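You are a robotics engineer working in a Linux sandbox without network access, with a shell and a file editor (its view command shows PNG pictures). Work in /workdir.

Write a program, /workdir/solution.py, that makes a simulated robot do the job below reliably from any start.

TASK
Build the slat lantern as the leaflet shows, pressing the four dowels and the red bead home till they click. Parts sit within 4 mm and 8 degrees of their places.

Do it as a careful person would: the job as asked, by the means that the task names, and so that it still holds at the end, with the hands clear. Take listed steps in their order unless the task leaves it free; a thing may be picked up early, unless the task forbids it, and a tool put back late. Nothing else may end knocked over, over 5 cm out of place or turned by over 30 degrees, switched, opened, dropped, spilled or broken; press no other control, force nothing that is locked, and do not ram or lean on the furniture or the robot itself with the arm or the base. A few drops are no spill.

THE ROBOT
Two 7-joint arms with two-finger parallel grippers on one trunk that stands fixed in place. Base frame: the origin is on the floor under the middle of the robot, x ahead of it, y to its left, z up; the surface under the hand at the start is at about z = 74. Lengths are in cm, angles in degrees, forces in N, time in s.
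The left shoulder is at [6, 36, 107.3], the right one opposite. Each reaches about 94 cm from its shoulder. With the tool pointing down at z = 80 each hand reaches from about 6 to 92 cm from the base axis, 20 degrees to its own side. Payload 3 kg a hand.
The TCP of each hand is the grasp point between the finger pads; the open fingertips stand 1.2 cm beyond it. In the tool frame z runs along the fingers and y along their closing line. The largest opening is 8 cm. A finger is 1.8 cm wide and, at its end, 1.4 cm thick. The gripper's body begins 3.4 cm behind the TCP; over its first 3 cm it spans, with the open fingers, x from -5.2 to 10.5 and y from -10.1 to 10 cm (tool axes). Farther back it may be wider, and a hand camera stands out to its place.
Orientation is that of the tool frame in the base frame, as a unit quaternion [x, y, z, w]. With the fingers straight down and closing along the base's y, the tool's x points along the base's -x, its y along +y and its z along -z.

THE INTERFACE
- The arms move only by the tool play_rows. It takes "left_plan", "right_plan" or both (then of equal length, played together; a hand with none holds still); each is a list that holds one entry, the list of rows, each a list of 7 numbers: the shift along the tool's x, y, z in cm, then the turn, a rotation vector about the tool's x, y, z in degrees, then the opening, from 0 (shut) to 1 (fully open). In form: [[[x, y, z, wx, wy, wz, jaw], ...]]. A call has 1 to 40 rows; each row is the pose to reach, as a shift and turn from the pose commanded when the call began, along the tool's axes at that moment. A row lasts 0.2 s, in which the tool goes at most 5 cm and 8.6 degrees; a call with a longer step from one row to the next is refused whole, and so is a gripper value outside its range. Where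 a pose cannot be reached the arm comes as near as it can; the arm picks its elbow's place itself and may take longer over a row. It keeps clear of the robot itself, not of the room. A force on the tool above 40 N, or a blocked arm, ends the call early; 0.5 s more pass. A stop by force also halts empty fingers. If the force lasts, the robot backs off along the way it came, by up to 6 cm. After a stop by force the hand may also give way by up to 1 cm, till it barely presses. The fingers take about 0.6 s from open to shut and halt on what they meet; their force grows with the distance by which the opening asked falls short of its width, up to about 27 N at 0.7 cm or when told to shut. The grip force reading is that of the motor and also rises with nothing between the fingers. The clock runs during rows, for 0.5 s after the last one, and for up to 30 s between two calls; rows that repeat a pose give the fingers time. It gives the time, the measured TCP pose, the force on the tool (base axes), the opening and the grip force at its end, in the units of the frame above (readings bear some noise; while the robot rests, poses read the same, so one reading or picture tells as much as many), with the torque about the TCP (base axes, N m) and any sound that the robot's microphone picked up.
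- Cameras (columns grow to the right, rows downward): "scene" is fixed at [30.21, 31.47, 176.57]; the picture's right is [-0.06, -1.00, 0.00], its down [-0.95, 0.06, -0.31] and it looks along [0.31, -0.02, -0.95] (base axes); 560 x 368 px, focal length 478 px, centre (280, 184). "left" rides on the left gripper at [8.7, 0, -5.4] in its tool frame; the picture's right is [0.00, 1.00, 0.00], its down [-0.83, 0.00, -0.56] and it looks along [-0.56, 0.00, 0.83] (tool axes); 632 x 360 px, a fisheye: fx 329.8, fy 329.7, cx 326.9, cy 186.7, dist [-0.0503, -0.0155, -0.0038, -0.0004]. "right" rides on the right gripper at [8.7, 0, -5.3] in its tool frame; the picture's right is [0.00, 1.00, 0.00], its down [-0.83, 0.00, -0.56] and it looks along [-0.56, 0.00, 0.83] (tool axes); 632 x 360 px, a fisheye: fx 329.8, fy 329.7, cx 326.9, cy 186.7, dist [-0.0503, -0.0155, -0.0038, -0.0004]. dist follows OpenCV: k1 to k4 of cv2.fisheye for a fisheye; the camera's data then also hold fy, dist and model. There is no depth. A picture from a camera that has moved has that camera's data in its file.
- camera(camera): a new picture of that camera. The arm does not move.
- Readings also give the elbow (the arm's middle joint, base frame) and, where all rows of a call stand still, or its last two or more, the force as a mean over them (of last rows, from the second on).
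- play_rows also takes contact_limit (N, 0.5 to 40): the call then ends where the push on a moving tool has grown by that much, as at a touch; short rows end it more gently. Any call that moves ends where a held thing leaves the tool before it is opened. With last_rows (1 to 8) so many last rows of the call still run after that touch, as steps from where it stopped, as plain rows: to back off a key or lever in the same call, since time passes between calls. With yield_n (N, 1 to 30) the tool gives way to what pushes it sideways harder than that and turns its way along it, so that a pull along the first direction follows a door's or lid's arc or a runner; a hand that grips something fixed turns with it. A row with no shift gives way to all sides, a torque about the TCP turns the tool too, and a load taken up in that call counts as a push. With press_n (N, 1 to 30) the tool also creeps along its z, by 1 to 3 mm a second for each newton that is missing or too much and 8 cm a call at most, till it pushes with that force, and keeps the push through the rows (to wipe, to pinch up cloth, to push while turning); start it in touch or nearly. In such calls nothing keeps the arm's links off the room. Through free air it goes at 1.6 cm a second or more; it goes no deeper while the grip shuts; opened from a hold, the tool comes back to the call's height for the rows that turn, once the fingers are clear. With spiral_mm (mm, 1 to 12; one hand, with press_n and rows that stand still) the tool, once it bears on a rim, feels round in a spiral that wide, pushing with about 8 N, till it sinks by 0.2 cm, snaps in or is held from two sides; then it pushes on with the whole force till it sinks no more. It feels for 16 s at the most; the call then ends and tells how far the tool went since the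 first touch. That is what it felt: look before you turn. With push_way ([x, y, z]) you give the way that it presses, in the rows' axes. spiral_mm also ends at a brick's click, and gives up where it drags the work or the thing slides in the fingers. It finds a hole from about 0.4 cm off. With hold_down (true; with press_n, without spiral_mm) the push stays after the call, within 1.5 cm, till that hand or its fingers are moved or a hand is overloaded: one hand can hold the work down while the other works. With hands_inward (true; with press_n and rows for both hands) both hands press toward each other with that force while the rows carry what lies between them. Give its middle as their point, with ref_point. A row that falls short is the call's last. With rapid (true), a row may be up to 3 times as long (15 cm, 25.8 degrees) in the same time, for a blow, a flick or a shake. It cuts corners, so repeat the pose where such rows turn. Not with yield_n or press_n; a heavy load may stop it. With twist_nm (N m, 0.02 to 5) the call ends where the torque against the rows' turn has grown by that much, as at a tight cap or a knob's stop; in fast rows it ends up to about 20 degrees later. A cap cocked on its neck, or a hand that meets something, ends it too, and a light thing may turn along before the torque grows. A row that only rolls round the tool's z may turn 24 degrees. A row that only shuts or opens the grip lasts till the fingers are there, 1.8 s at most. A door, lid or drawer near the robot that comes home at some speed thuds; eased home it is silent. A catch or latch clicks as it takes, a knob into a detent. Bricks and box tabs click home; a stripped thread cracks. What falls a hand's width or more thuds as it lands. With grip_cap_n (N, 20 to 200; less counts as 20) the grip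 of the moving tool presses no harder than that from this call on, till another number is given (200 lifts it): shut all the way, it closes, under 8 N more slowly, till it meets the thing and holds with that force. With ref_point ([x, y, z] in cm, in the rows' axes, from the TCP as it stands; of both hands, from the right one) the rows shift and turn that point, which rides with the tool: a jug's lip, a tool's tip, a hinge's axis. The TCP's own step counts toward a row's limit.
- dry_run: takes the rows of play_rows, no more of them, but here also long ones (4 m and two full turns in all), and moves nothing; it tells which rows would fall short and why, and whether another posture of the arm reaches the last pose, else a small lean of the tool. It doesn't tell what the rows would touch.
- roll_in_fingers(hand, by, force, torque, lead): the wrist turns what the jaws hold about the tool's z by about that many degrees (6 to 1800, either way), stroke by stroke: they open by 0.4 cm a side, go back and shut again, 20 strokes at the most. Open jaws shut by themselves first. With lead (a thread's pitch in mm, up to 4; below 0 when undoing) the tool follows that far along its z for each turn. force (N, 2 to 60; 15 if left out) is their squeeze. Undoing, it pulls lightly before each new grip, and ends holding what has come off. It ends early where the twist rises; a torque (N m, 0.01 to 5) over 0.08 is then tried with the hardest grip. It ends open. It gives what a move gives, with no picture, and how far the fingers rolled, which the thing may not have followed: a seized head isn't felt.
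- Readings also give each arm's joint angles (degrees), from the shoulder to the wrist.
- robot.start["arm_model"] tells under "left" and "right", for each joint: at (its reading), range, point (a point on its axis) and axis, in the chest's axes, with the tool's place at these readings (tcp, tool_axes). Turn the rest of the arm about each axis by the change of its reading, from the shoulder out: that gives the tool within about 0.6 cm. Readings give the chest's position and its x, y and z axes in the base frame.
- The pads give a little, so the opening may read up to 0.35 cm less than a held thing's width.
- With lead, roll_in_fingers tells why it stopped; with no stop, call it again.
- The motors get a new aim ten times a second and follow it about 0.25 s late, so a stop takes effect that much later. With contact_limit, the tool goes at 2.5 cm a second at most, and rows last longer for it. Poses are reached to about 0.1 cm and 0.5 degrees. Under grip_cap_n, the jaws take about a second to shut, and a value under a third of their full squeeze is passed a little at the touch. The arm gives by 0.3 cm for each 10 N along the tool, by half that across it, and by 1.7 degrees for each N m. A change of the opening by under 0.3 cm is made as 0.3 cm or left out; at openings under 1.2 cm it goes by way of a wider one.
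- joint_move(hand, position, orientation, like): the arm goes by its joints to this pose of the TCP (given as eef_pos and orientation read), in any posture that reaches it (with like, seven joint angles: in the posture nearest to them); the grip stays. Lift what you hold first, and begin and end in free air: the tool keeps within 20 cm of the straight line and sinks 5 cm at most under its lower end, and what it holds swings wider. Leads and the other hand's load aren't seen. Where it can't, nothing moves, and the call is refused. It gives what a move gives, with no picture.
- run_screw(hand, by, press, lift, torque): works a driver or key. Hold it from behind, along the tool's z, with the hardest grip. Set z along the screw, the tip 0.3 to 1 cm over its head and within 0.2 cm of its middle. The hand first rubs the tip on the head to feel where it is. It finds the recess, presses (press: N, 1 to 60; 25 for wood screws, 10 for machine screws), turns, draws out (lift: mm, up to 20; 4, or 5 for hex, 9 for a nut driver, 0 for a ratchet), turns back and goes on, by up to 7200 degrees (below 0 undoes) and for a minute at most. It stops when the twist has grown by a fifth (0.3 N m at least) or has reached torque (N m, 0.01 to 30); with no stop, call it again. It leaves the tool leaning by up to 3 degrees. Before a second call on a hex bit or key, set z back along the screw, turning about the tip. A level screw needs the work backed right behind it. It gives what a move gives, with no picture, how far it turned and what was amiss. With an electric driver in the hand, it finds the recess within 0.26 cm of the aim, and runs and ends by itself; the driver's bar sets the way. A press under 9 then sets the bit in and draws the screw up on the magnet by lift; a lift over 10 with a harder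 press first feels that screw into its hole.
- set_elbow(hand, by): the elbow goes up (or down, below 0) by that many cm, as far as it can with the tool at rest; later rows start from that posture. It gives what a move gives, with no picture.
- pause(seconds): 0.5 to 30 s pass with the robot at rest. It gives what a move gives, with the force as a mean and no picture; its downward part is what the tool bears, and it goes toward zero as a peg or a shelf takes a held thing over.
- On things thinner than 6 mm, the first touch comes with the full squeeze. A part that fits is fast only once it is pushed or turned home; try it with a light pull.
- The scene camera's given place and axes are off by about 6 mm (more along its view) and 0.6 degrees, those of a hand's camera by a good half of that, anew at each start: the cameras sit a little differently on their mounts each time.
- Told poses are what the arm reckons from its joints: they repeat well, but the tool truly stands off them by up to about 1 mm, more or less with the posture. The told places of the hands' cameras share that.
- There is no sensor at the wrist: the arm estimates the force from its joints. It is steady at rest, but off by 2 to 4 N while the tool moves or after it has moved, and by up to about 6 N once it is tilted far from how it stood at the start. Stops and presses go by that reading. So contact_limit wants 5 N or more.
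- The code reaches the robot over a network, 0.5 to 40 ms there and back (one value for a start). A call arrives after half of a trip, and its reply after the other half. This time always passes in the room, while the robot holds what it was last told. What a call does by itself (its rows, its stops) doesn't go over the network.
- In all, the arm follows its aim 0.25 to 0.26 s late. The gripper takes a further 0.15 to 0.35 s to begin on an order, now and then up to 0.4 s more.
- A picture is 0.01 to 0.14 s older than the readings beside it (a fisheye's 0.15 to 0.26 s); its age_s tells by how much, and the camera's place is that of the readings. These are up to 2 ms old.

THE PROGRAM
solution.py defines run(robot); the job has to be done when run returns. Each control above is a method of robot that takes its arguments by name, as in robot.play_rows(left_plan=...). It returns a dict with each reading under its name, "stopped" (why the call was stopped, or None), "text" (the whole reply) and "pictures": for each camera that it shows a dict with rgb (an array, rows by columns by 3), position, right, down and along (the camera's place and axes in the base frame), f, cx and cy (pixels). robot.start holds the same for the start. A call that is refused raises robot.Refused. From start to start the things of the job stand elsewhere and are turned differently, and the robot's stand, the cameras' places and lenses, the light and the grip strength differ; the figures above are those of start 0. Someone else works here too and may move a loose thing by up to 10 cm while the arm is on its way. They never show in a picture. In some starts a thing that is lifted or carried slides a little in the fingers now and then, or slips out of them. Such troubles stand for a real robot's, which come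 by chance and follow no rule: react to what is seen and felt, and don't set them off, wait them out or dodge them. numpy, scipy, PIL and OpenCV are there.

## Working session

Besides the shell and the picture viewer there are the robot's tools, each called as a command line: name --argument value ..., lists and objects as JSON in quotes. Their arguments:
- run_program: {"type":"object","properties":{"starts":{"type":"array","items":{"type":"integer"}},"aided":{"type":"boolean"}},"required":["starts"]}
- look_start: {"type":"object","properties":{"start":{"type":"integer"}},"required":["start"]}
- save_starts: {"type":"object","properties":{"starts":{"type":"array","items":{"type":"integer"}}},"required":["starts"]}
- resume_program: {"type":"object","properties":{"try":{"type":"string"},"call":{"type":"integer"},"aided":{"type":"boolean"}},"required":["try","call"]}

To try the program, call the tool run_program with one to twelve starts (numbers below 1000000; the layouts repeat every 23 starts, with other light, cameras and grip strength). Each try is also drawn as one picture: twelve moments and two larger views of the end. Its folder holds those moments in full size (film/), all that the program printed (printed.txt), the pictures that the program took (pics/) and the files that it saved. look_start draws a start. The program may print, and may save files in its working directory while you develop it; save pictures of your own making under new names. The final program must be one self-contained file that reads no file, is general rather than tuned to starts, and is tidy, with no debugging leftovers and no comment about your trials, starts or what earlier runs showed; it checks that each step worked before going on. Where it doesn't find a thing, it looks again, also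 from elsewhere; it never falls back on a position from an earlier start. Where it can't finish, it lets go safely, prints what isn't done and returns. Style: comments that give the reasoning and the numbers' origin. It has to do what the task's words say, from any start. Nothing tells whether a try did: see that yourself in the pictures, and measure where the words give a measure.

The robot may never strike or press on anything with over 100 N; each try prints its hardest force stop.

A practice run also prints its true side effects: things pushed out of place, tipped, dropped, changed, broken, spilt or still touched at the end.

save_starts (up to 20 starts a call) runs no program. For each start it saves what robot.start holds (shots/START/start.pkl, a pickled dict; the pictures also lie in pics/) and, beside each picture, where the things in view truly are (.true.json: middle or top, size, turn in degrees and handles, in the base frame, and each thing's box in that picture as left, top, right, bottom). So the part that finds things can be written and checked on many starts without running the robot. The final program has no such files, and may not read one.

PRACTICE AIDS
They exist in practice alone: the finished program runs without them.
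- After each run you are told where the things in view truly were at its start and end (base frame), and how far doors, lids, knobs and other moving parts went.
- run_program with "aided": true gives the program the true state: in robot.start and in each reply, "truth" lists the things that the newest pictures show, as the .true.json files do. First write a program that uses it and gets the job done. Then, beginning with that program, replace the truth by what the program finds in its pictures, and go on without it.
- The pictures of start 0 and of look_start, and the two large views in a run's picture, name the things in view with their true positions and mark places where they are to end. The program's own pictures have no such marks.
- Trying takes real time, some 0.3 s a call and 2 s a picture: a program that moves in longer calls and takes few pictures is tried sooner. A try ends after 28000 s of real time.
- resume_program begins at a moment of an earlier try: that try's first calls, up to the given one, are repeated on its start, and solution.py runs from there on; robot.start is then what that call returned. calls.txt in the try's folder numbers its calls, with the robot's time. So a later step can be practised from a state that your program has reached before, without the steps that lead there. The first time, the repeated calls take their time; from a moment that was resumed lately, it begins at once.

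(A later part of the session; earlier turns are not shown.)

View /workdir/v/b.png

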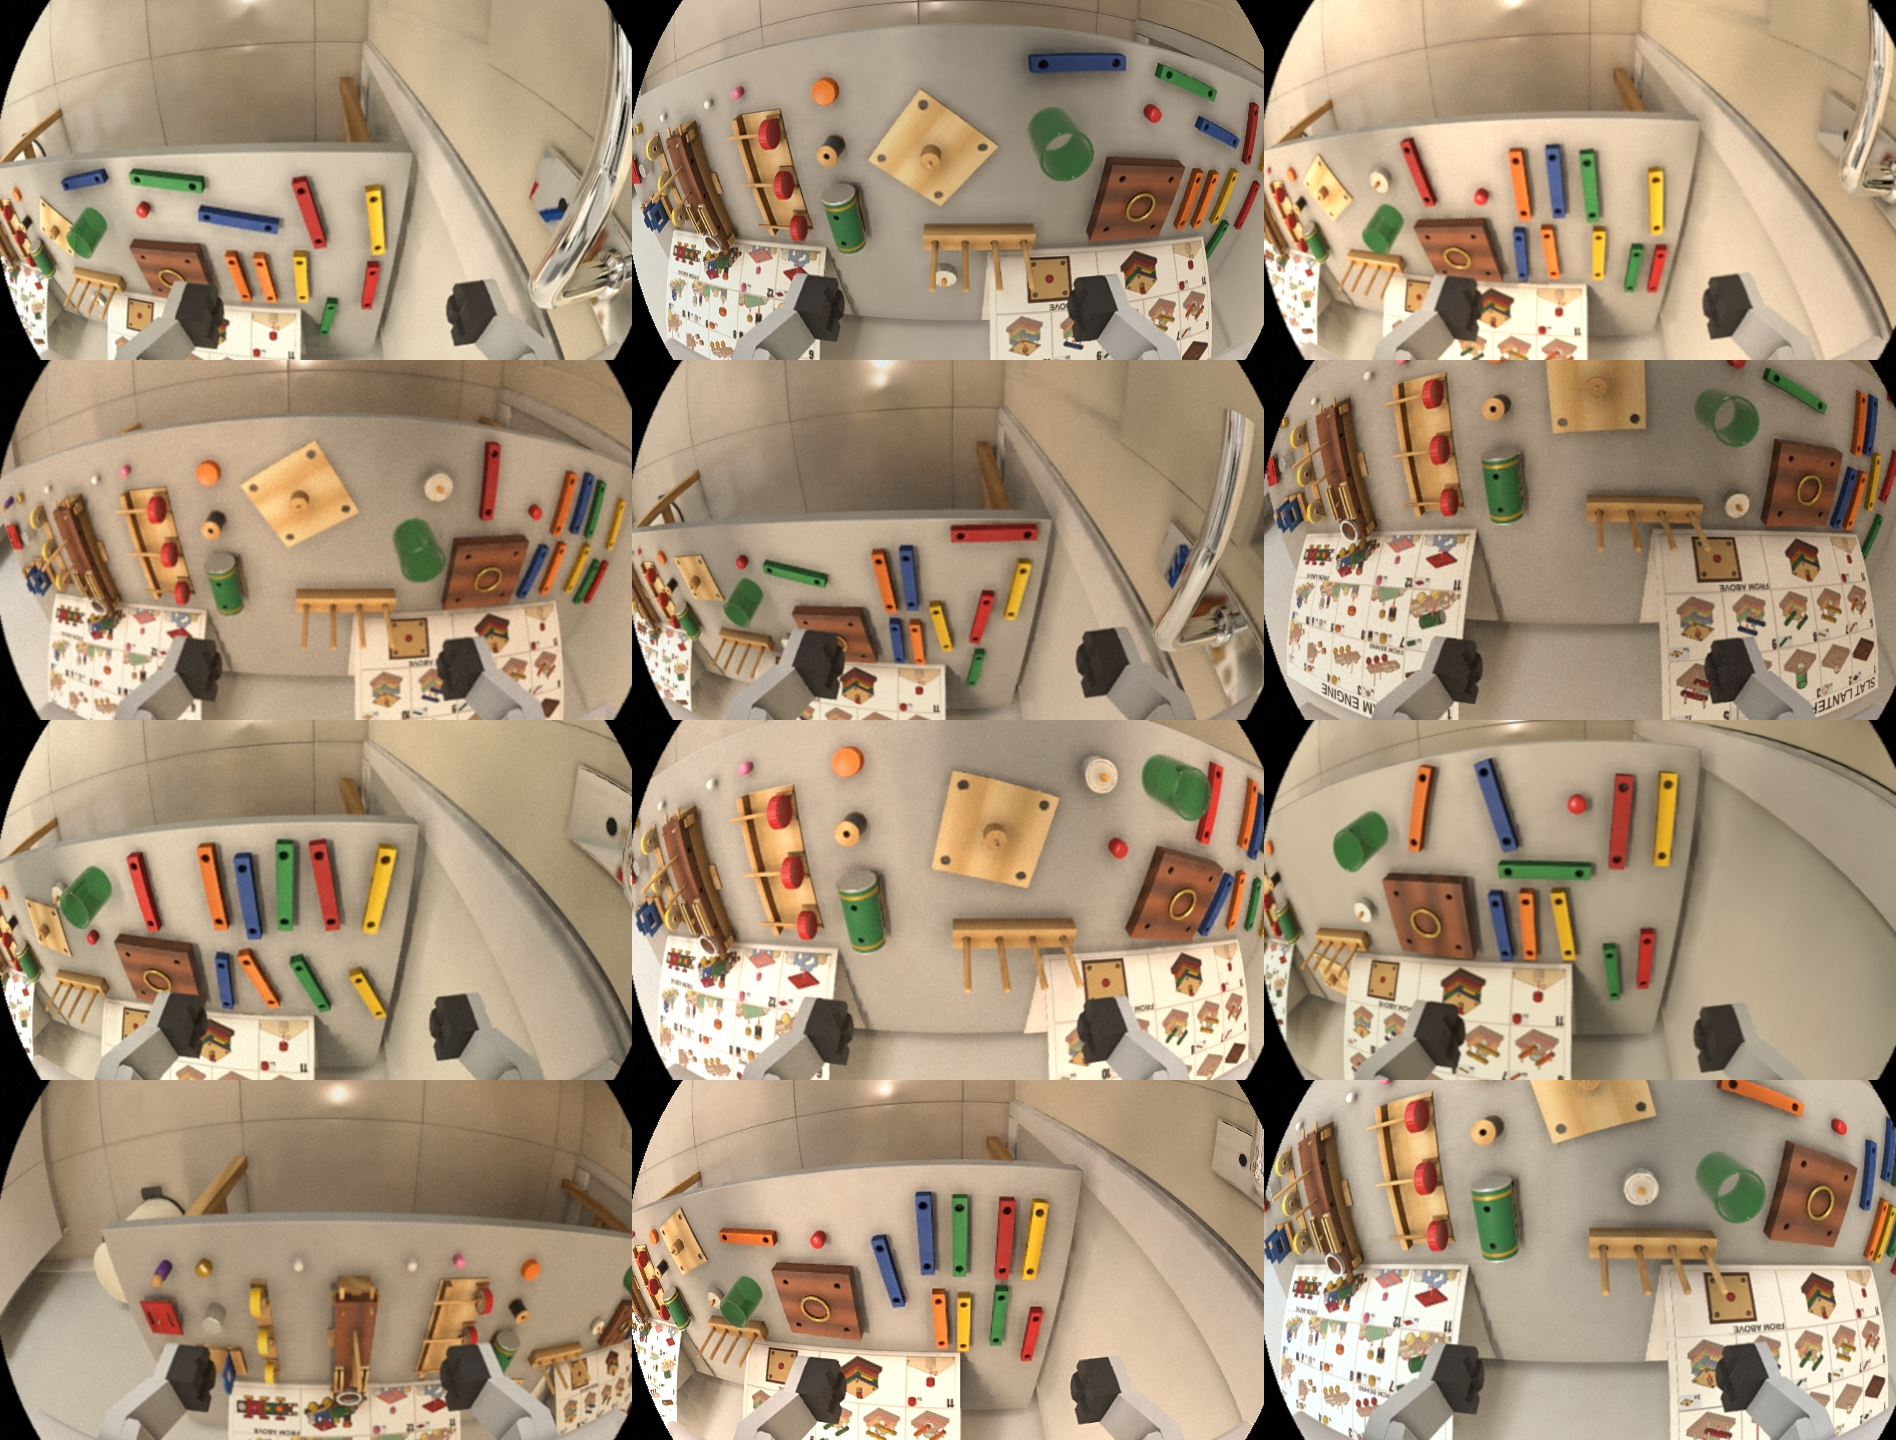

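```bash
cd /workdir; mkdir -p dev; cat > dev/base.py <<'E'
import numpy as np, cv2, time, pickle, os
from scipy.spatial.transform import Rotation as Rot
np.set_printoptions(precision=3,suppress=True,linewidth=200)
DOWN=np.diag([-1.,1,-1])
def rz(a): return Rot.from_euler('z',a,degrees=True).as_matrix()
def ry(a): return Rot.from_euler('y',a,degrees=True).as_matrix()
def rx(a): return Rot.from_euler('x',a,degrees=True).as_matrix()
class Arm:
    def __init__(s,robot,side):
        s.r=robot;s.side=side;s.last=robot.start
        s.p=np.array(robot.start[side+'_eef_pos'],float)
        s.R=Rot.from_quat(robot.start[side+'_orientation']).as_matrix()
        s.jaw=robot.start[side+'_width']/8
        s.jaw=min(1,s.jaw)
    def meas(s):
        return np.array(s.last[s.side+'_eef_pos'],float),Rot.from_quat(s.last[s.side+'_orientation']).as_matrix()
    def go(s,p=None,R=None,jaw=None,step=3.,hold=0,verbose=True,**kw):
        p=s.p if p is None else np.array(p,float); R=s.R if R is None else R
        jaw=s.jaw if jaw is None else jaw
        d=s.R.T@(p-s.p); w=np.degrees(Rot.from_matrix(s.R.T@R).as_rotvec())
        n=int(max(1,np.ceil(np.linalg.norm(d)/step),np.ceil(np.linalg.norm(w)/8)))
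        n=min(n,40-hold)
        rows=[[*map(float,d*k/n),*map(float,w*k/n),float(jaw)] for k in range(1,n+1)]
        rows+= [rows[-1]]*hold
        t=time.time()
        s.last=s.r.play_rows(**{s.side+'_plan':[rows]},**kw)
        s.p,s.R,s.jaw=p,R,jaw
        mp,mR=s.meas()
        if verbose: print(s.side,'go',p,'err',mp-p,np.degrees(Rot.from_matrix(mR@R.T).as_rotvec()),'F',s.last[s.side+'_wrist_force'],'w',s.last[s.side+'_width'],s.last[s.side+'_finger_force'],'stop',s.last['stopped'],'t',s.last['time_s'],'q',s.last[s.side+'_joint angles'])
        if s.last['stopped']: s.p,s.R=mp,mR
        return s.last
    def pic(s,name=None):
        r=s.r.camera(camera=s.side)
        return r
E
cat dev/base.py > solution.py; cat >> solution.py <<'E'
def run(robot):
    print(os.getcwd(), os.listdir('.'), os.path.exists('/workdir/dev/base.py'))
    L=Arm(robot,'left');R=Arm(robot,'right')
    r=R.go([50,-35,105],DOWN)
    print(r['text'],list(r.keys()),list(r['pictures'].keys()))
    r=L.go([60,25,105],DOWN)
    r=L.pic(); print(r['text'],r.keys())
    r=robot.camera(camera='scene')
    for y in (30,18,6):
        L.go([74,y,98],ry(-30)@DOWN); L.pic()
    for y in (4,14,24,32):
        L.go([78,y,97],ry(-25)@DOWN); L.pic()
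    for y in (32,24,14,4):
        L.go([76,y,89],ry(-15)@DOWN); L.pic()
    L.go([70,16,95],DOWN);L.pic()
    L.go([70,16,85],DOWN);L.pic()
    L.go([70,16,100],DOWN)
E
```

```text
(no output)
```

run_program --starts '[1]'

```text
start 1: the program ran to its end; ended at 26 s after 31 calls; force stops 0; side effects: none; picture: runs/004_start1/film.png
truly, at the start (base frame, cm): lantern base middle [74.5, 15.6, 75.5], turned -86.0 degrees; battery tea light middle [60.1, 4.6, 75.7], turned 14.0 degrees; cut bottle shade middle [68.5, 2.6, 77.3], turned -168.0 degrees; red slat middle [59.2, 12.4, 74.7], turned 7.0 degrees; red slat middle [79.1, 49.0, 74.7], turned 0.0 degrees; orange slat middle [61.5, 28.1, 74.7], turned 1.0 degrees; orange slat middle [74.5, 31.3, 74.7], turned 2.0 degrees; yellow slat middle [64.4, 47.0, 74.7], turned 8.0 degrees; yellow slat middle [74.8, 38.9, 74.7], turned 0.0 degrees; green slat middle [61.8, 37.5, 74.7], turned 5.0 degrees; green slat middle [78.7, 44.9, 74.7], turned -2.0 degrees; blue slat middle [61.1, 33.0, 74.7], turned 2.0 degrees; blue slat middle [75.1, 26.3, 74.7], turned -4.0 degrees; lantern roof middle [62.5, -12.8, 75.8], turned -60.0 degrees; dowel middle [79.5, -0.5, 79.5], turned -180.0 degrees; dowel middle [79.5, -4.5, 79.5], turned -180.0 degrees
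truly, at the end (base frame, cm): lantern base middle [74.5, 15.6, 75.5], turned -86.0 degrees; battery tea light middle [60.1, 4.6, 75.7], turned 14.0 degrees; cut bottle shade middle [68.5, 2.6, 77.3], turned -168.0 degrees; red slat middle [59.2, 12.4, 74.7], turned 7.0 degrees; red slat middle [79.1, 49.0, 74.7], turned 0.0 degrees; orange slat middle [61.5, 28.1, 74.7], turned 1.0 degrees; orange slat middle [74.5, 31.3, 74.7], turned 2.0 degrees; yellow slat middle [64.4, 47.0, 74.7], turned 8.0 degrees; yellow slat middle [74.8, 38.9, 74.7], turned 0.0 degrees; green slat middle [61.8, 37.5, 74.7], turned 5.0 degrees; green slat middle [78.7, 44.9, 74.7], turned -2.0 degrees; blue slat middle [61.1, 33.0, 74.7], turned 2.0 degrees; blue slat middle [75.1, 26.3, 74.7], turned -4.0 degrees; lantern roof middle [62.5, -12.8, 75.8], turned -60.0 degrees; dowel middle [79.5, -0.5, 79.5], turned -180.0 degrees; dowel middle [79.5, -4.5, 79.5], turned -180.0 degrees
'chest position', 'chest axes', 'pictures'] []
left go [ 60.  25. 105.] err [ 0.04 -0.06  0.01] [0.115 0.115 0.   ] F [-1.3, 1.8, 2.2] w 8.02 0.1 stop None t 4.3 q [0.6, 2.0, 11.1, 119.3, -0.5, 58.9, 12.0]
taken dict_keys(['stopped', 'text', 'taken', 'pictures'])
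left go [74. 30. 98.] err [-0.02 -0.02 -0.04] [0.081 0.204 0.14 ] F [-1.2, 0.1, 1.2] w 8.02 0.0 stop None t 6.8 q [0.5, 19.6, 3.8, 117.6, -14.5, 13.4, 17.1]
left go [74. 18. 98.] err [ 0.03  0.11 -0.02] [0.081 0.204 0.14 ] F [-1.4, -0.1, 0.9] w 8.02 0.0 stop None t 8.9 q [15.6, 22.7, -1.5, 111.7, -22.1, 17.9, 33.9]
left go [74.  6. 98.] err [-0.06  0.06 -0.03] [0.192 0.204 0.17 ] F [-1.3, 0.5, 0.8] w 8.02 0.1 stop None t 10.5 q [27.0, 29.0, -3.1, 100.5, -25.5, 25.5, 45.5]
left go [78.  4. 97.] err [-0.01  0.08  0.01] [0.062 0.178 0.248] F [-2.0, 0.8, 0.8] w 8.02 0.0 stop None t 11.4 q [24.1, 38.7, 1.2, 84.1, -19.0, 36.0, 38.4]
left go [78. 14. 97.] err [-0.01  0.01  0.04] [-0.025 -0.07   0.112] F [-1.4, -0.3, 1.0] w 8.02 0.0 stop None t 12.8 q [15.9, 31.9, 1.8, 96.1, -16.9, 29.0, 30.5]
left go [78. 24. 97.] err [-0.01 -0.02  0.01] [-0.112 -0.07  -0.025] F [-1.1, 0.0, 1.3] w 8.02 0.2 stop None t 14.2 q [6.2, 28.0, 3.6, 103.2, -12.9, 24.6, 19.6]
left go [78. 32. 97.] err [-0.02 -0.08  0.01] [-0.025 -0.07   0.112] F [-0.6, 0.0, 0.4] w 8.02 0.0 stop None t 16.1 q [-2.0, 26.6, 5.5, 105.8, -8.9, 22.9, 9.9]
left go [76. 32. 89.] err [ 0.    0.06 -0.04] [-0.015 -0.061  0.114] F [-1.2, 0.2, 2.2] w 8.02 0.0 stop None t 18.0 q [-2.2, 33.2, 5.7, 104.2, -8.0, 27.8, 8.9]
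left go [76. 24. 89.] err [-0.05  0.05 -0.01] [ 0.084 -0.061  0.242] F [-1.4, 2.0, 1.0] w 8.02 0.1 stop None t 19.2 q [5.8, 34.4, 4.3, 101.7, -10.1, 29.4, 17.5]
left go [76. 14. 89.] err [0.04 0.07 0.  ] [ 0.084 -0.061  0.242] F [-0.5, 0.9, 1.3] w 8.02 0.0 stop None t 20.5 q [13.6, 38.4, 4.9, 94.5, -13.7, 33.5, 27.8]
left go [76.  4. 89.] err [0.01 0.01 0.  ] [ 0.084 -0.061  0.242] F [-1.1, 2.3, 0.5] w 8.02 0.1 stop None t 21.9 q [22.1, 45.0, 4.2, 82.4, -14.7, 39.9, 35.2]
left go [70. 16. 95.] err [-0.08 -0.06 -0.03] [-0.344  0.    -0.115] F [-1.0, 1.0, 1.9] w 8.02 0.0 stop None t 23.5 q [9.7, 28.3, 8.9, 97.5, -4.8, 54.5, 20.1]
left go [70. 16. 85.] err [-0.01 -0.01 -0.04] [-0.229  0.115 -0.115] F [-1.6, 1.2, 3.3] w 8.02 0.0 stop None t 24.8 q [10.6, 37.4, 7.6, 98.7, -6.3, 44.3, 21.0]
left go [ 70.  16. 100.] err [-0.05  0.    0.  ] [-0.229  0.115 -0.115] F [-0.8, 0.8, 1.0] w 8.02 0.0 stop None t 26.4 q [9.9, 25.1, 8.7, 94.7, -4.0, 60.5, 19.7]
```

```bash
cd /workdir/runs/004_start1; head -40 printed.txt; ls . pics film; cat calls.txt | head; cd /workdir; cat > dev/mont.py <<'E'
import sys
from PIL import Image
# usage: mont.py out cols scale rot files...
out,cols,sc,rot=sys.argv[1],int(sys.argv[2]),float(sys.argv[3]),int(sys.argv[4])
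ims=[Image.open(f).convert('RGB') for f in sys.argv[5:]]
ims=[i.rotate(rot,expand=True) if rot else i for i in ims]
ims=[i.resize((int(i.width*sc),int(i.height*sc)),Image.LANCZOS) for i in ims]
w=max(i.width for i in ims);h=max(i.height for i in ims)
W=Image.new('RGB',(w*cols,h*((len(ims)+cols-1)//cols)))
for k,i in enumerate(ims): W.paste(i,((k%cols)*w,(k//cols)*h))
W.save(out)
E
python3 dev/mont.py v/a.png 3 1 180 runs/004_start1/pics/*left.png
```

```text
/workdir/runs/004_start1 ['.link', 'solution.py', 'printed.txt', 'pics'] True
right go [ 50. -35. 105.] err [-0.01  0.    0.  ] [ 0.115 -0.115  0.115] F [0.3, 1.3, -1.5] w 8.02 0.0 stop None t 2.3 q [31.6, -19.6, -29.0, 140.3, -11.0, 57.4, 9.8]
time_s: 2.3
left_eef_pos: [45.47, 37.38, 106.12]
left_orientation: [0.0, 1.0, 0.0, 0.0]
left_wrist_force: [-0.3, 0.6, 0.6]
left_ft_torque: [-0.07, -0.04, 0.02]
left_width: 8.02
left_finger_force: 0.0
left_joint angles: [-4.6, -26.3, 2.5, 146.9, 1.3, 59.4, -3.0]
left_elbow: [-0.51, 35.11, 139.31]
right_eef_pos: [49.99, -35.0, 105.0]
right_orientation: [-0.001, 1.0, 0.001, 0.001]
right_wrist_force: [0.3, 1.3, -1.5]
right_ft_torque: [-0.32, -0.09, 0.15]
right_width: 8.02
right_finger_force: 0.0
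right_joint angles: [31.6, -19.6, -29.0, 140.3, -11.0, 57.4, 9.8]
right_elbow: [4.9, -41.38, 139.49]
right joints allow a turn about the tool's z of: [110.0, -250.0]
chest position: [0.0, 0.02, 107.32]
chest axes: [[1.0, 0.0, -0.0001], [0.0, 1.0, -0.0001], [0.0001, 0.0001, 1.0]] ['stopped', 'text', 'time_s', 'left_eef_pos', 'left_orientation', 'left_wrist_force', 'left_ft_torque', 'left_width', 'left_finger_force', 'left_joint angles', 'left_elbow', 'right_eef_pos', 'right_orientation', 'right_wrist_force', 'right_ft_torque', 'right_width', 'right_finger_force', 'right_joint angles', 'right_elbow', "right joints allow a turn about the tool's z of", 'chest position', 'chest axes', 'pictures'] []
left go [ 60.  25. 105.] err [ 0.04 -0.06  0.01] [0.115 0.115 0.   ] F [-1.3, 1.8, 2.2] w 8.02 0.1 stop None t 4.3 q [0.6, 2.0, 11.1, 119.3, -0.5, 58.9, 12.0]
taken dict_keys(['stopped', 'text', 'taken', 'pictures'])
left go [74. 30. 98.] err [-0.02 -0.02 -0.04] [0.081 0.204 0.14 ] F [-1.2, 0.1, 1.2] w 8.02 0.0 stop None t 6.8 q [0.5, 19.6, 3.8, 117.6, -14.5, 13.4, 17.1]
left go [74. 18. 98.] err [ 0.03  0.11 -0.02] [0.081 0.204 0.14 ] F [-1.4, -0.1, 0.9] w 8.02 0.0 stop None t 8.9 q [15.6, 22.7, -1.5, 111.7, -22.1, 17.9, 33.9]
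left go [74.  6. 98.] err [-0.06  0.06 -0.03] [0.192 0.204 0.17 ] F [-1.3, 0.5, 0.8] w 8.02 0.1 stop None t 10.5 q [27.0, 29.0, -3.1, 100.5, -25.5, 25.5, 45.5]
left go [78.  4. 97.] err [-0.01  0.08  0.01] [0.062 0.178 0.248] F [-2.0, 0.8, 0.8] w 8.02 0.0 stop None t 11.4 q [24.1, 38.7, 1.2, 84.1, -19.0, 36.0, 38.4]
left go [78. 14. 97.] err [-0.01  0.01  0.04] [-0.025 -0.07   0.112] F [-1.4, -0.3, 1.0] w 8.02 0.0 stop None t 12.8 q [15.9, 31.9, 1.8, 96.1, -16.9, 29.0, 30.5]
left go [78. 24. 97.] err [-0.01 -0.02  0.01] [-0.112 -0.07  -0.025] F [-1.1, 0.0, 1.3] w 8.02 0.2 stop None t 14.2 q [6.2, 28.0, 3.6, 103.2, -12.9, 24.6, 19.6]
left go [78. 32. 97.] err [-0.02 -0.08  0.01] [-0.025 -0.07   0.112] F [-0.6, 0.0, 0.4] w 8.02 0.0 stop None t 16.1 q [-2.0, 26.6, 5.5, 105.8, -8.9, 22.9, 9.9]
left go [76. 32. 89.] err [ 0.    0.06 -0.04] [-0.015 -0.061  0.114] F [-1.2, 0.2, 2.2] w 8.02 0.0 stop None t 18.0 q [-2.2, 33.2, 5.7, 104.2, -8.0, 27.8, 8.9]
left go [76. 24. 89.] err [-0.05  0.05 -0.01] [ 0.084 -0.061  0.242] F [-1.4, 2.0, 1.0] w 8.02 0.1 stop None t 19.2 q [5.8, 34.4, 4.3, 101.7, -10.1, 29.4, 17.5]
left go [76. 14. 89.] err [0.04 0.07 0.  ] [ 0.084 -0.061  0.242] F [-0.5, 0.9, 1.3] w 8.02 0.0 stop None t 20.5 q [13.6, 38.4, 4.9, 94.5, -13.7, 33.5, 27.8]
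left go [76.  4. 89.] err [0.01 0.01 0.  ] [ 0.084 -0.061  0.242] F [-1.1, 2.3, 0.5] w 8.02 0.1 stop None t 21.9 q [22.1, 45.0, 4.2, 82.4, -14.7, 39.9, 35.2]
left go [70. 16. 95.] err [-0.08 -0.06 -0.03] [-0.344  0.    -0.115] F [-1.0, 1.0, 1.9] w 8.02 0.0 stop None t 23.5 q [9.7, 28.3, 8.9, 97.5, -4.8, 54.5, 20.1]
left go [70. 16. 85.] err [-0.01 -0.01 -0.04] [-0.229  0.115 -0.115] F [-1.6, 1.2, 3.3] w 8.02 0.0 stop None t 24.8 q [10.6, 37.4, 7.6, 98.7, -6.3, 44.3, 21.0]
left go [ 70.  16. 100.] err [-0.05  0.    0.  ] [-0.229  0.115 -0.115] F [-0.8, 0.8, 1.0] w 8.02 0.0 stop None t 26.4 q [9.9, 25.1, 8.7, 94.7, -4.0, 60.5, 19.7]
.:
calls.txt
film
film.png
pics
printed.txt
solution.py

film:
00_0s.png
01_0s.png
02_4s.png
03_4s.png
04_10s.png
05_10s.png
06_16s.png
07_16s.png
08_22s.png
09_22s.png
10_26s.png
11_26s.png

pics:
000_left.json
000_left.png
000_right.json
000_right.png
000_scene.json
000_scene.png
003_left.json
003_left.png
004_scene.json
004_scene.png
006_left.json
006_left.png
008_left.json
008_left.png
011_left.json
011_left.png
013_left.json
013_left.png
015_left.json
015_left.png
017_left.json
017_left.png
020_left.json
020_left.png
022_left.json
022_left.png
024_left.json
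024_left.png
026_left.json
026_left.png
029_left.json
029_left.png
031_left.json
031_left.png
033_left.json
033_left.png
1 2.3 s play_rows
2 4.3 s play_rows
3 4.3 s camera
4 4.3 s camera
5 6.8 s play_rows
6 6.8 s camera
7 8.9 s play_rows
8 9.0 s camera
9 10.5 s play_rows
10 10.5 s camera
```

View /workdir/v/a.png

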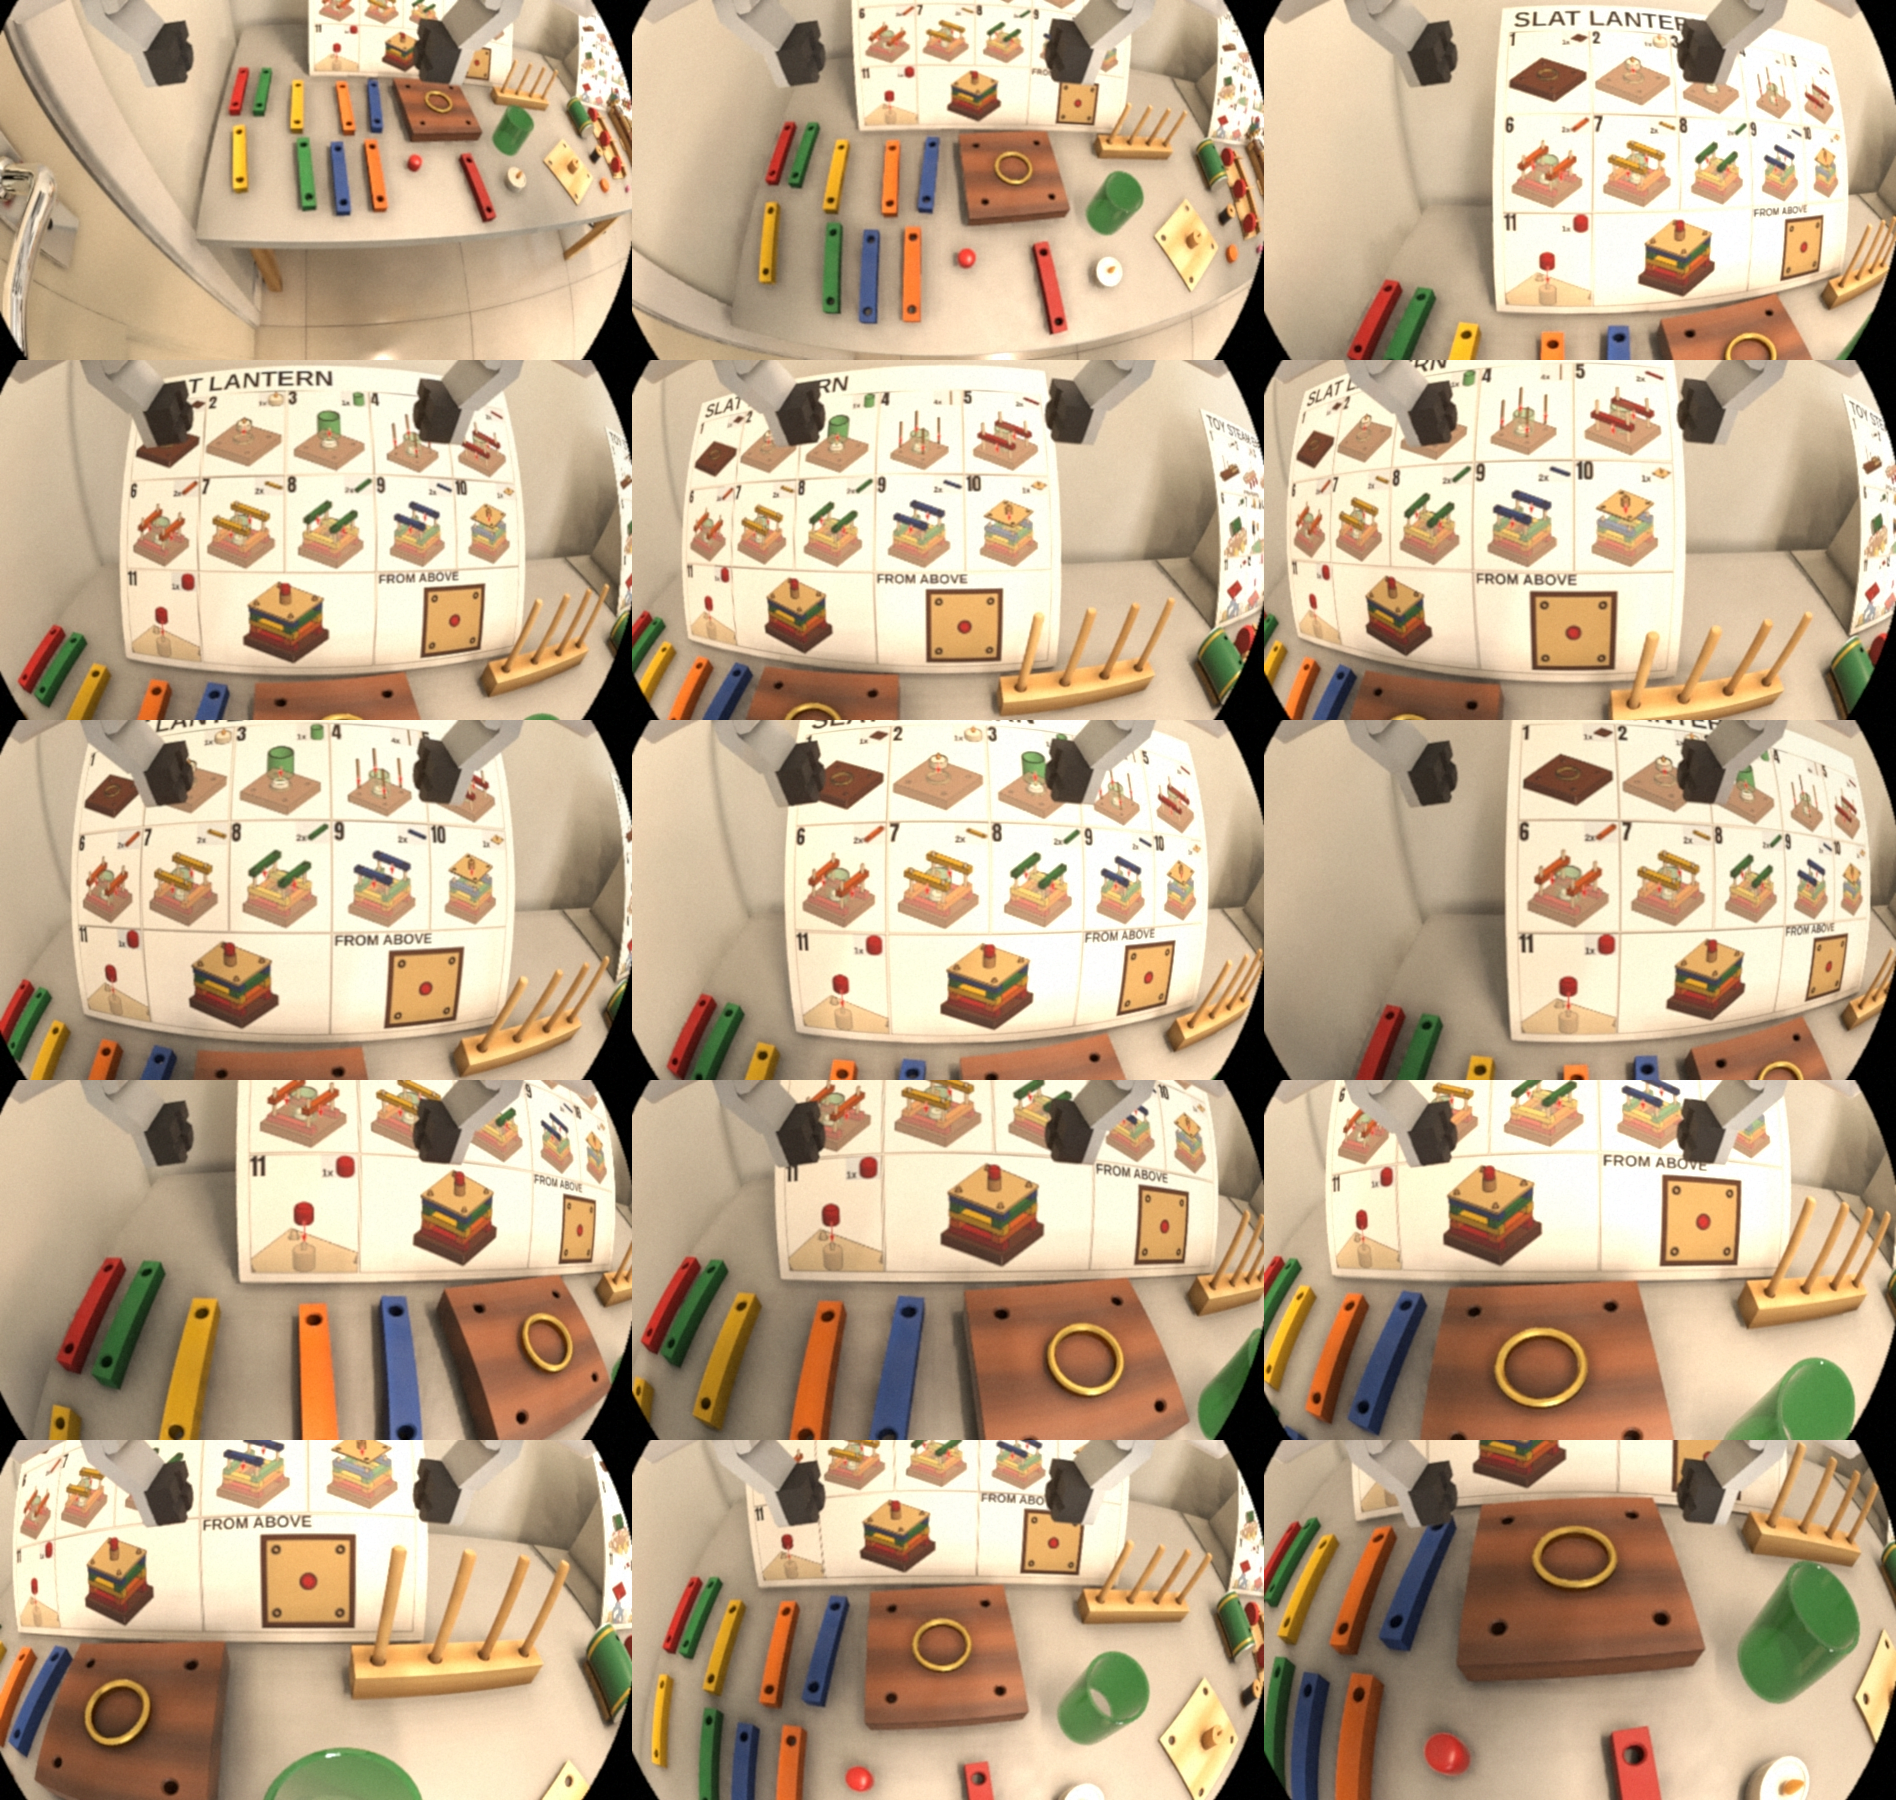

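```bash
cd /workdir; cat > dev/cam.py <<'E'
import numpy as np, cv2, json
from PIL import Image
np.set_printoptions(precision=3,suppress=True,linewidth=200)
def load(path):
    d=json.load(open(path.replace('.png','.json')))
    d={k:(np.array(v) if isinstance(v,list) else v) for k,v in d.items()}
    d['rgb']=np.array(Image.open(path).convert('RGB'))
    return d
def axes(c): 
    A=np.array([c['right'],c['down'],c['along']],float); u,_,v=np.linalg.svd(A); return u@v
def proj(c,P):
    q=(np.asarray(P,float)-c['position'])@axes(c).T
    if c.get('model')=='fisheye':
        r=np.hypot(q[...,0],q[...,1])+1e-12; th=np.arctan2(r,q[...,2]); k=c['dist']; t2=th*th
        td=th*(1+t2*(k[0]+t2*(k[1]+t2*(k[2]+t2*k[3]))))
        td=np.where(th>1.35,10,td)
        return np.stack([c['cx']+c['f']*td*q[...,0]/r,c['cy']+c['fy']*td*q[...,1]/r],-1)
    return np.stack([c['cx']+c['f']*q[...,0]/q[...,2],c['cy']+c['f']*q[...,1]/q[...,2]],-1)
def ray(c,uv):
    uv=np.asarray(uv,float)
    x=(uv[...,0]-c['cx'])/c['f'];y=(uv[...,1]-c['cy'])/c.get('fy',c['f'])
    if c.get('model')=='fisheye':
        td=np.hypot(x,y)+1e-12;th=td.copy();k=c['dist']
        for _ in range(12):
            t2=th*th
            th=th-(th*(1+t2*(k[0]+t2*(k[1]+t2*(k[2]+t2*k[3]))))-td)/(1+t2*(3*k[0]+t2*(5*k[1]+t2*(7*k[2]+t2*9*k[3]))))
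        d=np.stack([np.sin(th)*x/td,np.sin(th)*y/td,np.cos(th)],-1)
    else:
        d=np.stack([x,y,np.ones_like(x)],-1);d/=np.linalg.norm(d,axis=-1,keepdims=True)
    return d@axes(c)
def onz(c,uv,z):
    d=ray(c,uv);return c['position']+d*((z-c['position'][2])/d[...,2])[...,None]
def tri(obs):
    A=np.zeros((3,3));b=np.zeros(3)
    for c,uv in obs:
        d=ray(c,uv);M=np.eye(3)-np.outer(d,d);A+=M;b+=M@c['position']
    p=np.linalg.solve(A,b)
    return p,[np.linalg.norm(proj(c,p)-uv) for c,uv in obs]
def plane(c,o,u,v,w,h,res):
    U,V=np.meshgrid(np.arange(0,w,1/res),np.arange(0,h,1/res))
    P=np.array(o,float)+U[...,None]*np.array(u,float)+V[...,None]*np.array(v,float)
    m=proj(c,P).astype(np.float32)
    return cv2.remap(c['rgb'],m[...,0],m[...,1],cv2.INTER_CUBIC)
def top(c,z,x0,x1,y0,y1,res,grid=0):
    im=plane(c,[x1,y1,z],[0,-1,0],[-1,0,0],y1-y0,x1-x0,res)
    if grid:
        for x in np.arange(np.ceil(x0/grid)*grid,x1,grid):
            r=int(round((x1-x)*res));cv2.line(im,(0,r),(im.shape[1],r),(0,255,255),1);cv2.putText(im,f'{x:g}',(2,r-2),0,0.4,(0,0,255),1)
        for y in np.arange(np.ceil(y0/grid)*grid,y1,grid):
            r=int(round((y1-y)*res));cv2.line(im,(r,0),(r,im.shape[0]),(0,255,255),1);cv2.putText(im,f'{y:g}',(r+2,12),0,0.4,(0,0,255),1)
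    return im
def save(p,im): Image.fromarray(im).save(p)
E
python3 - <<'E'
import sys; sys.path.insert(0,'dev')
from cam import *
c=load('runs/004_start1/pics/004_scene.png')
c0=load('runs/004_start1/pics/000_scene.png')
a=top(c0,74,40,110,-35,65,12,10)
c=load('runs/004_start1/pics/003_left.png')
b=top(c,74,40,110,-35,65,12,10)
save('v/a.png',np.vstack([a,b]))
# leaflet corners from scene pictures
s1=load('shots/1/pics/000_scene.png');s5=load('shots/5/pics/000_scene.png');s11=load('shots/11/pics/000_scene.png');s7=load('shots/7/pics/000_scene.png')
print(tri([(s1,(755-560,5)),(s5,(1427-1120,438-368)),(s11,(1462-1120,1157-1104)),(s7,(881-560,786-736))]))
print(tri([(s1,(987-560,24)),(s11,(1611-1120,1179-1104)),(s7,(1001-560,871-736))]))
print(onz(s1,(762-560,138),74),onz(s1,(957-560,155),74))
E
```

```text
(array([ 96.981,  36.132, 101.474]), [np.float64(3.0989747550877778), np.float64(7.234095623584729), np.float64(8.680641693213959), np.float64(2.710450166131331)])
(array([ 97.459,  -5.502, 101.381]), [np.float64(1.2125835288409026), np.float64(8.620005439854234), np.float64(6.6859343426694595)])
[83.016 36.296 74.   ] [83.306 -6.78  74.   ]
```

View /workdir/v/a.png

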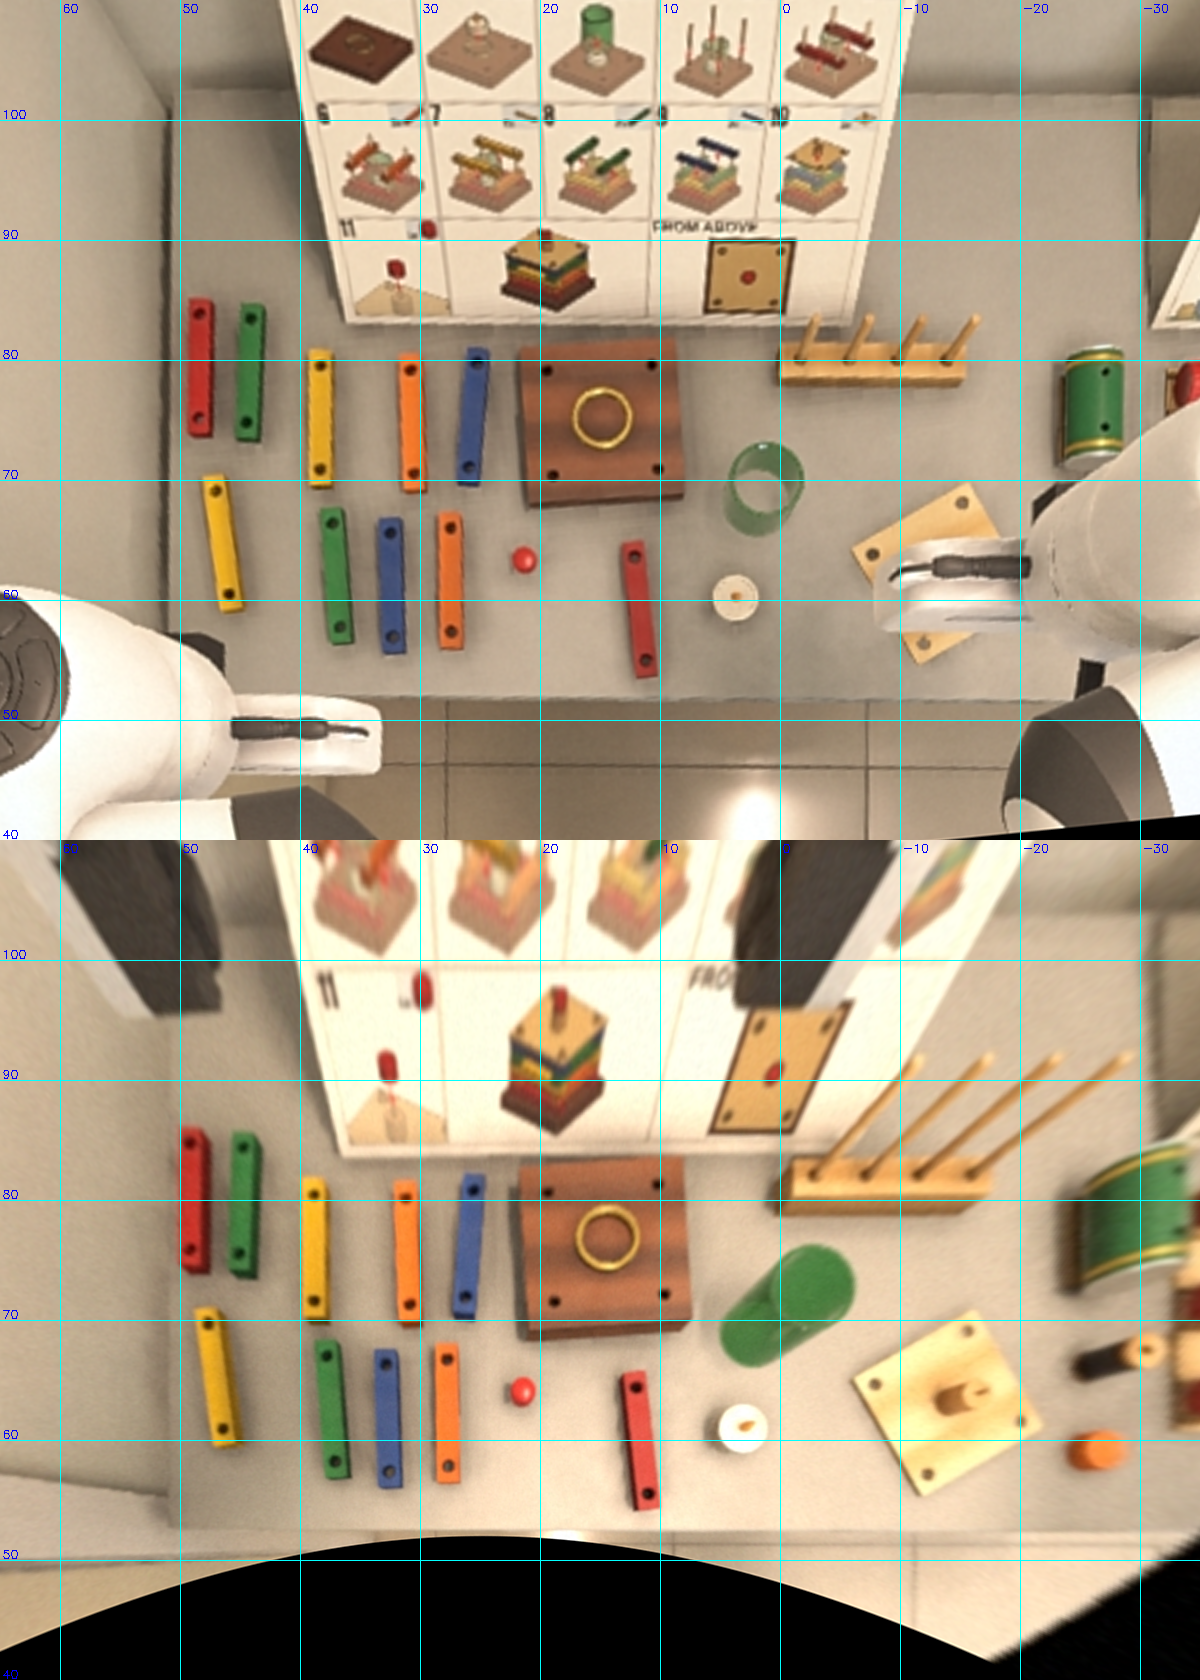

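```bash
cd /workdir; python3 - <<'E'
import sys; sys.path.insert(0,'dev')
from cam import *
v=np.array([83.4-97.2,0,74.3-101.4]);L=np.linalg.norm(v);v/=L;print(L)
out=[]
for n in ['015','017','020','011']:
    c=load(f'runs/004_start1/pics/{n}_left.png')
    out.append(plane(c,[97.2,37,101.4],[0,-1,0],v,44,31,22))
save('v/a.png',np.vstack([np.hstack(out[:2]),np.hstack(out[2:])]))
E
```

```text
30.41134656670106
```

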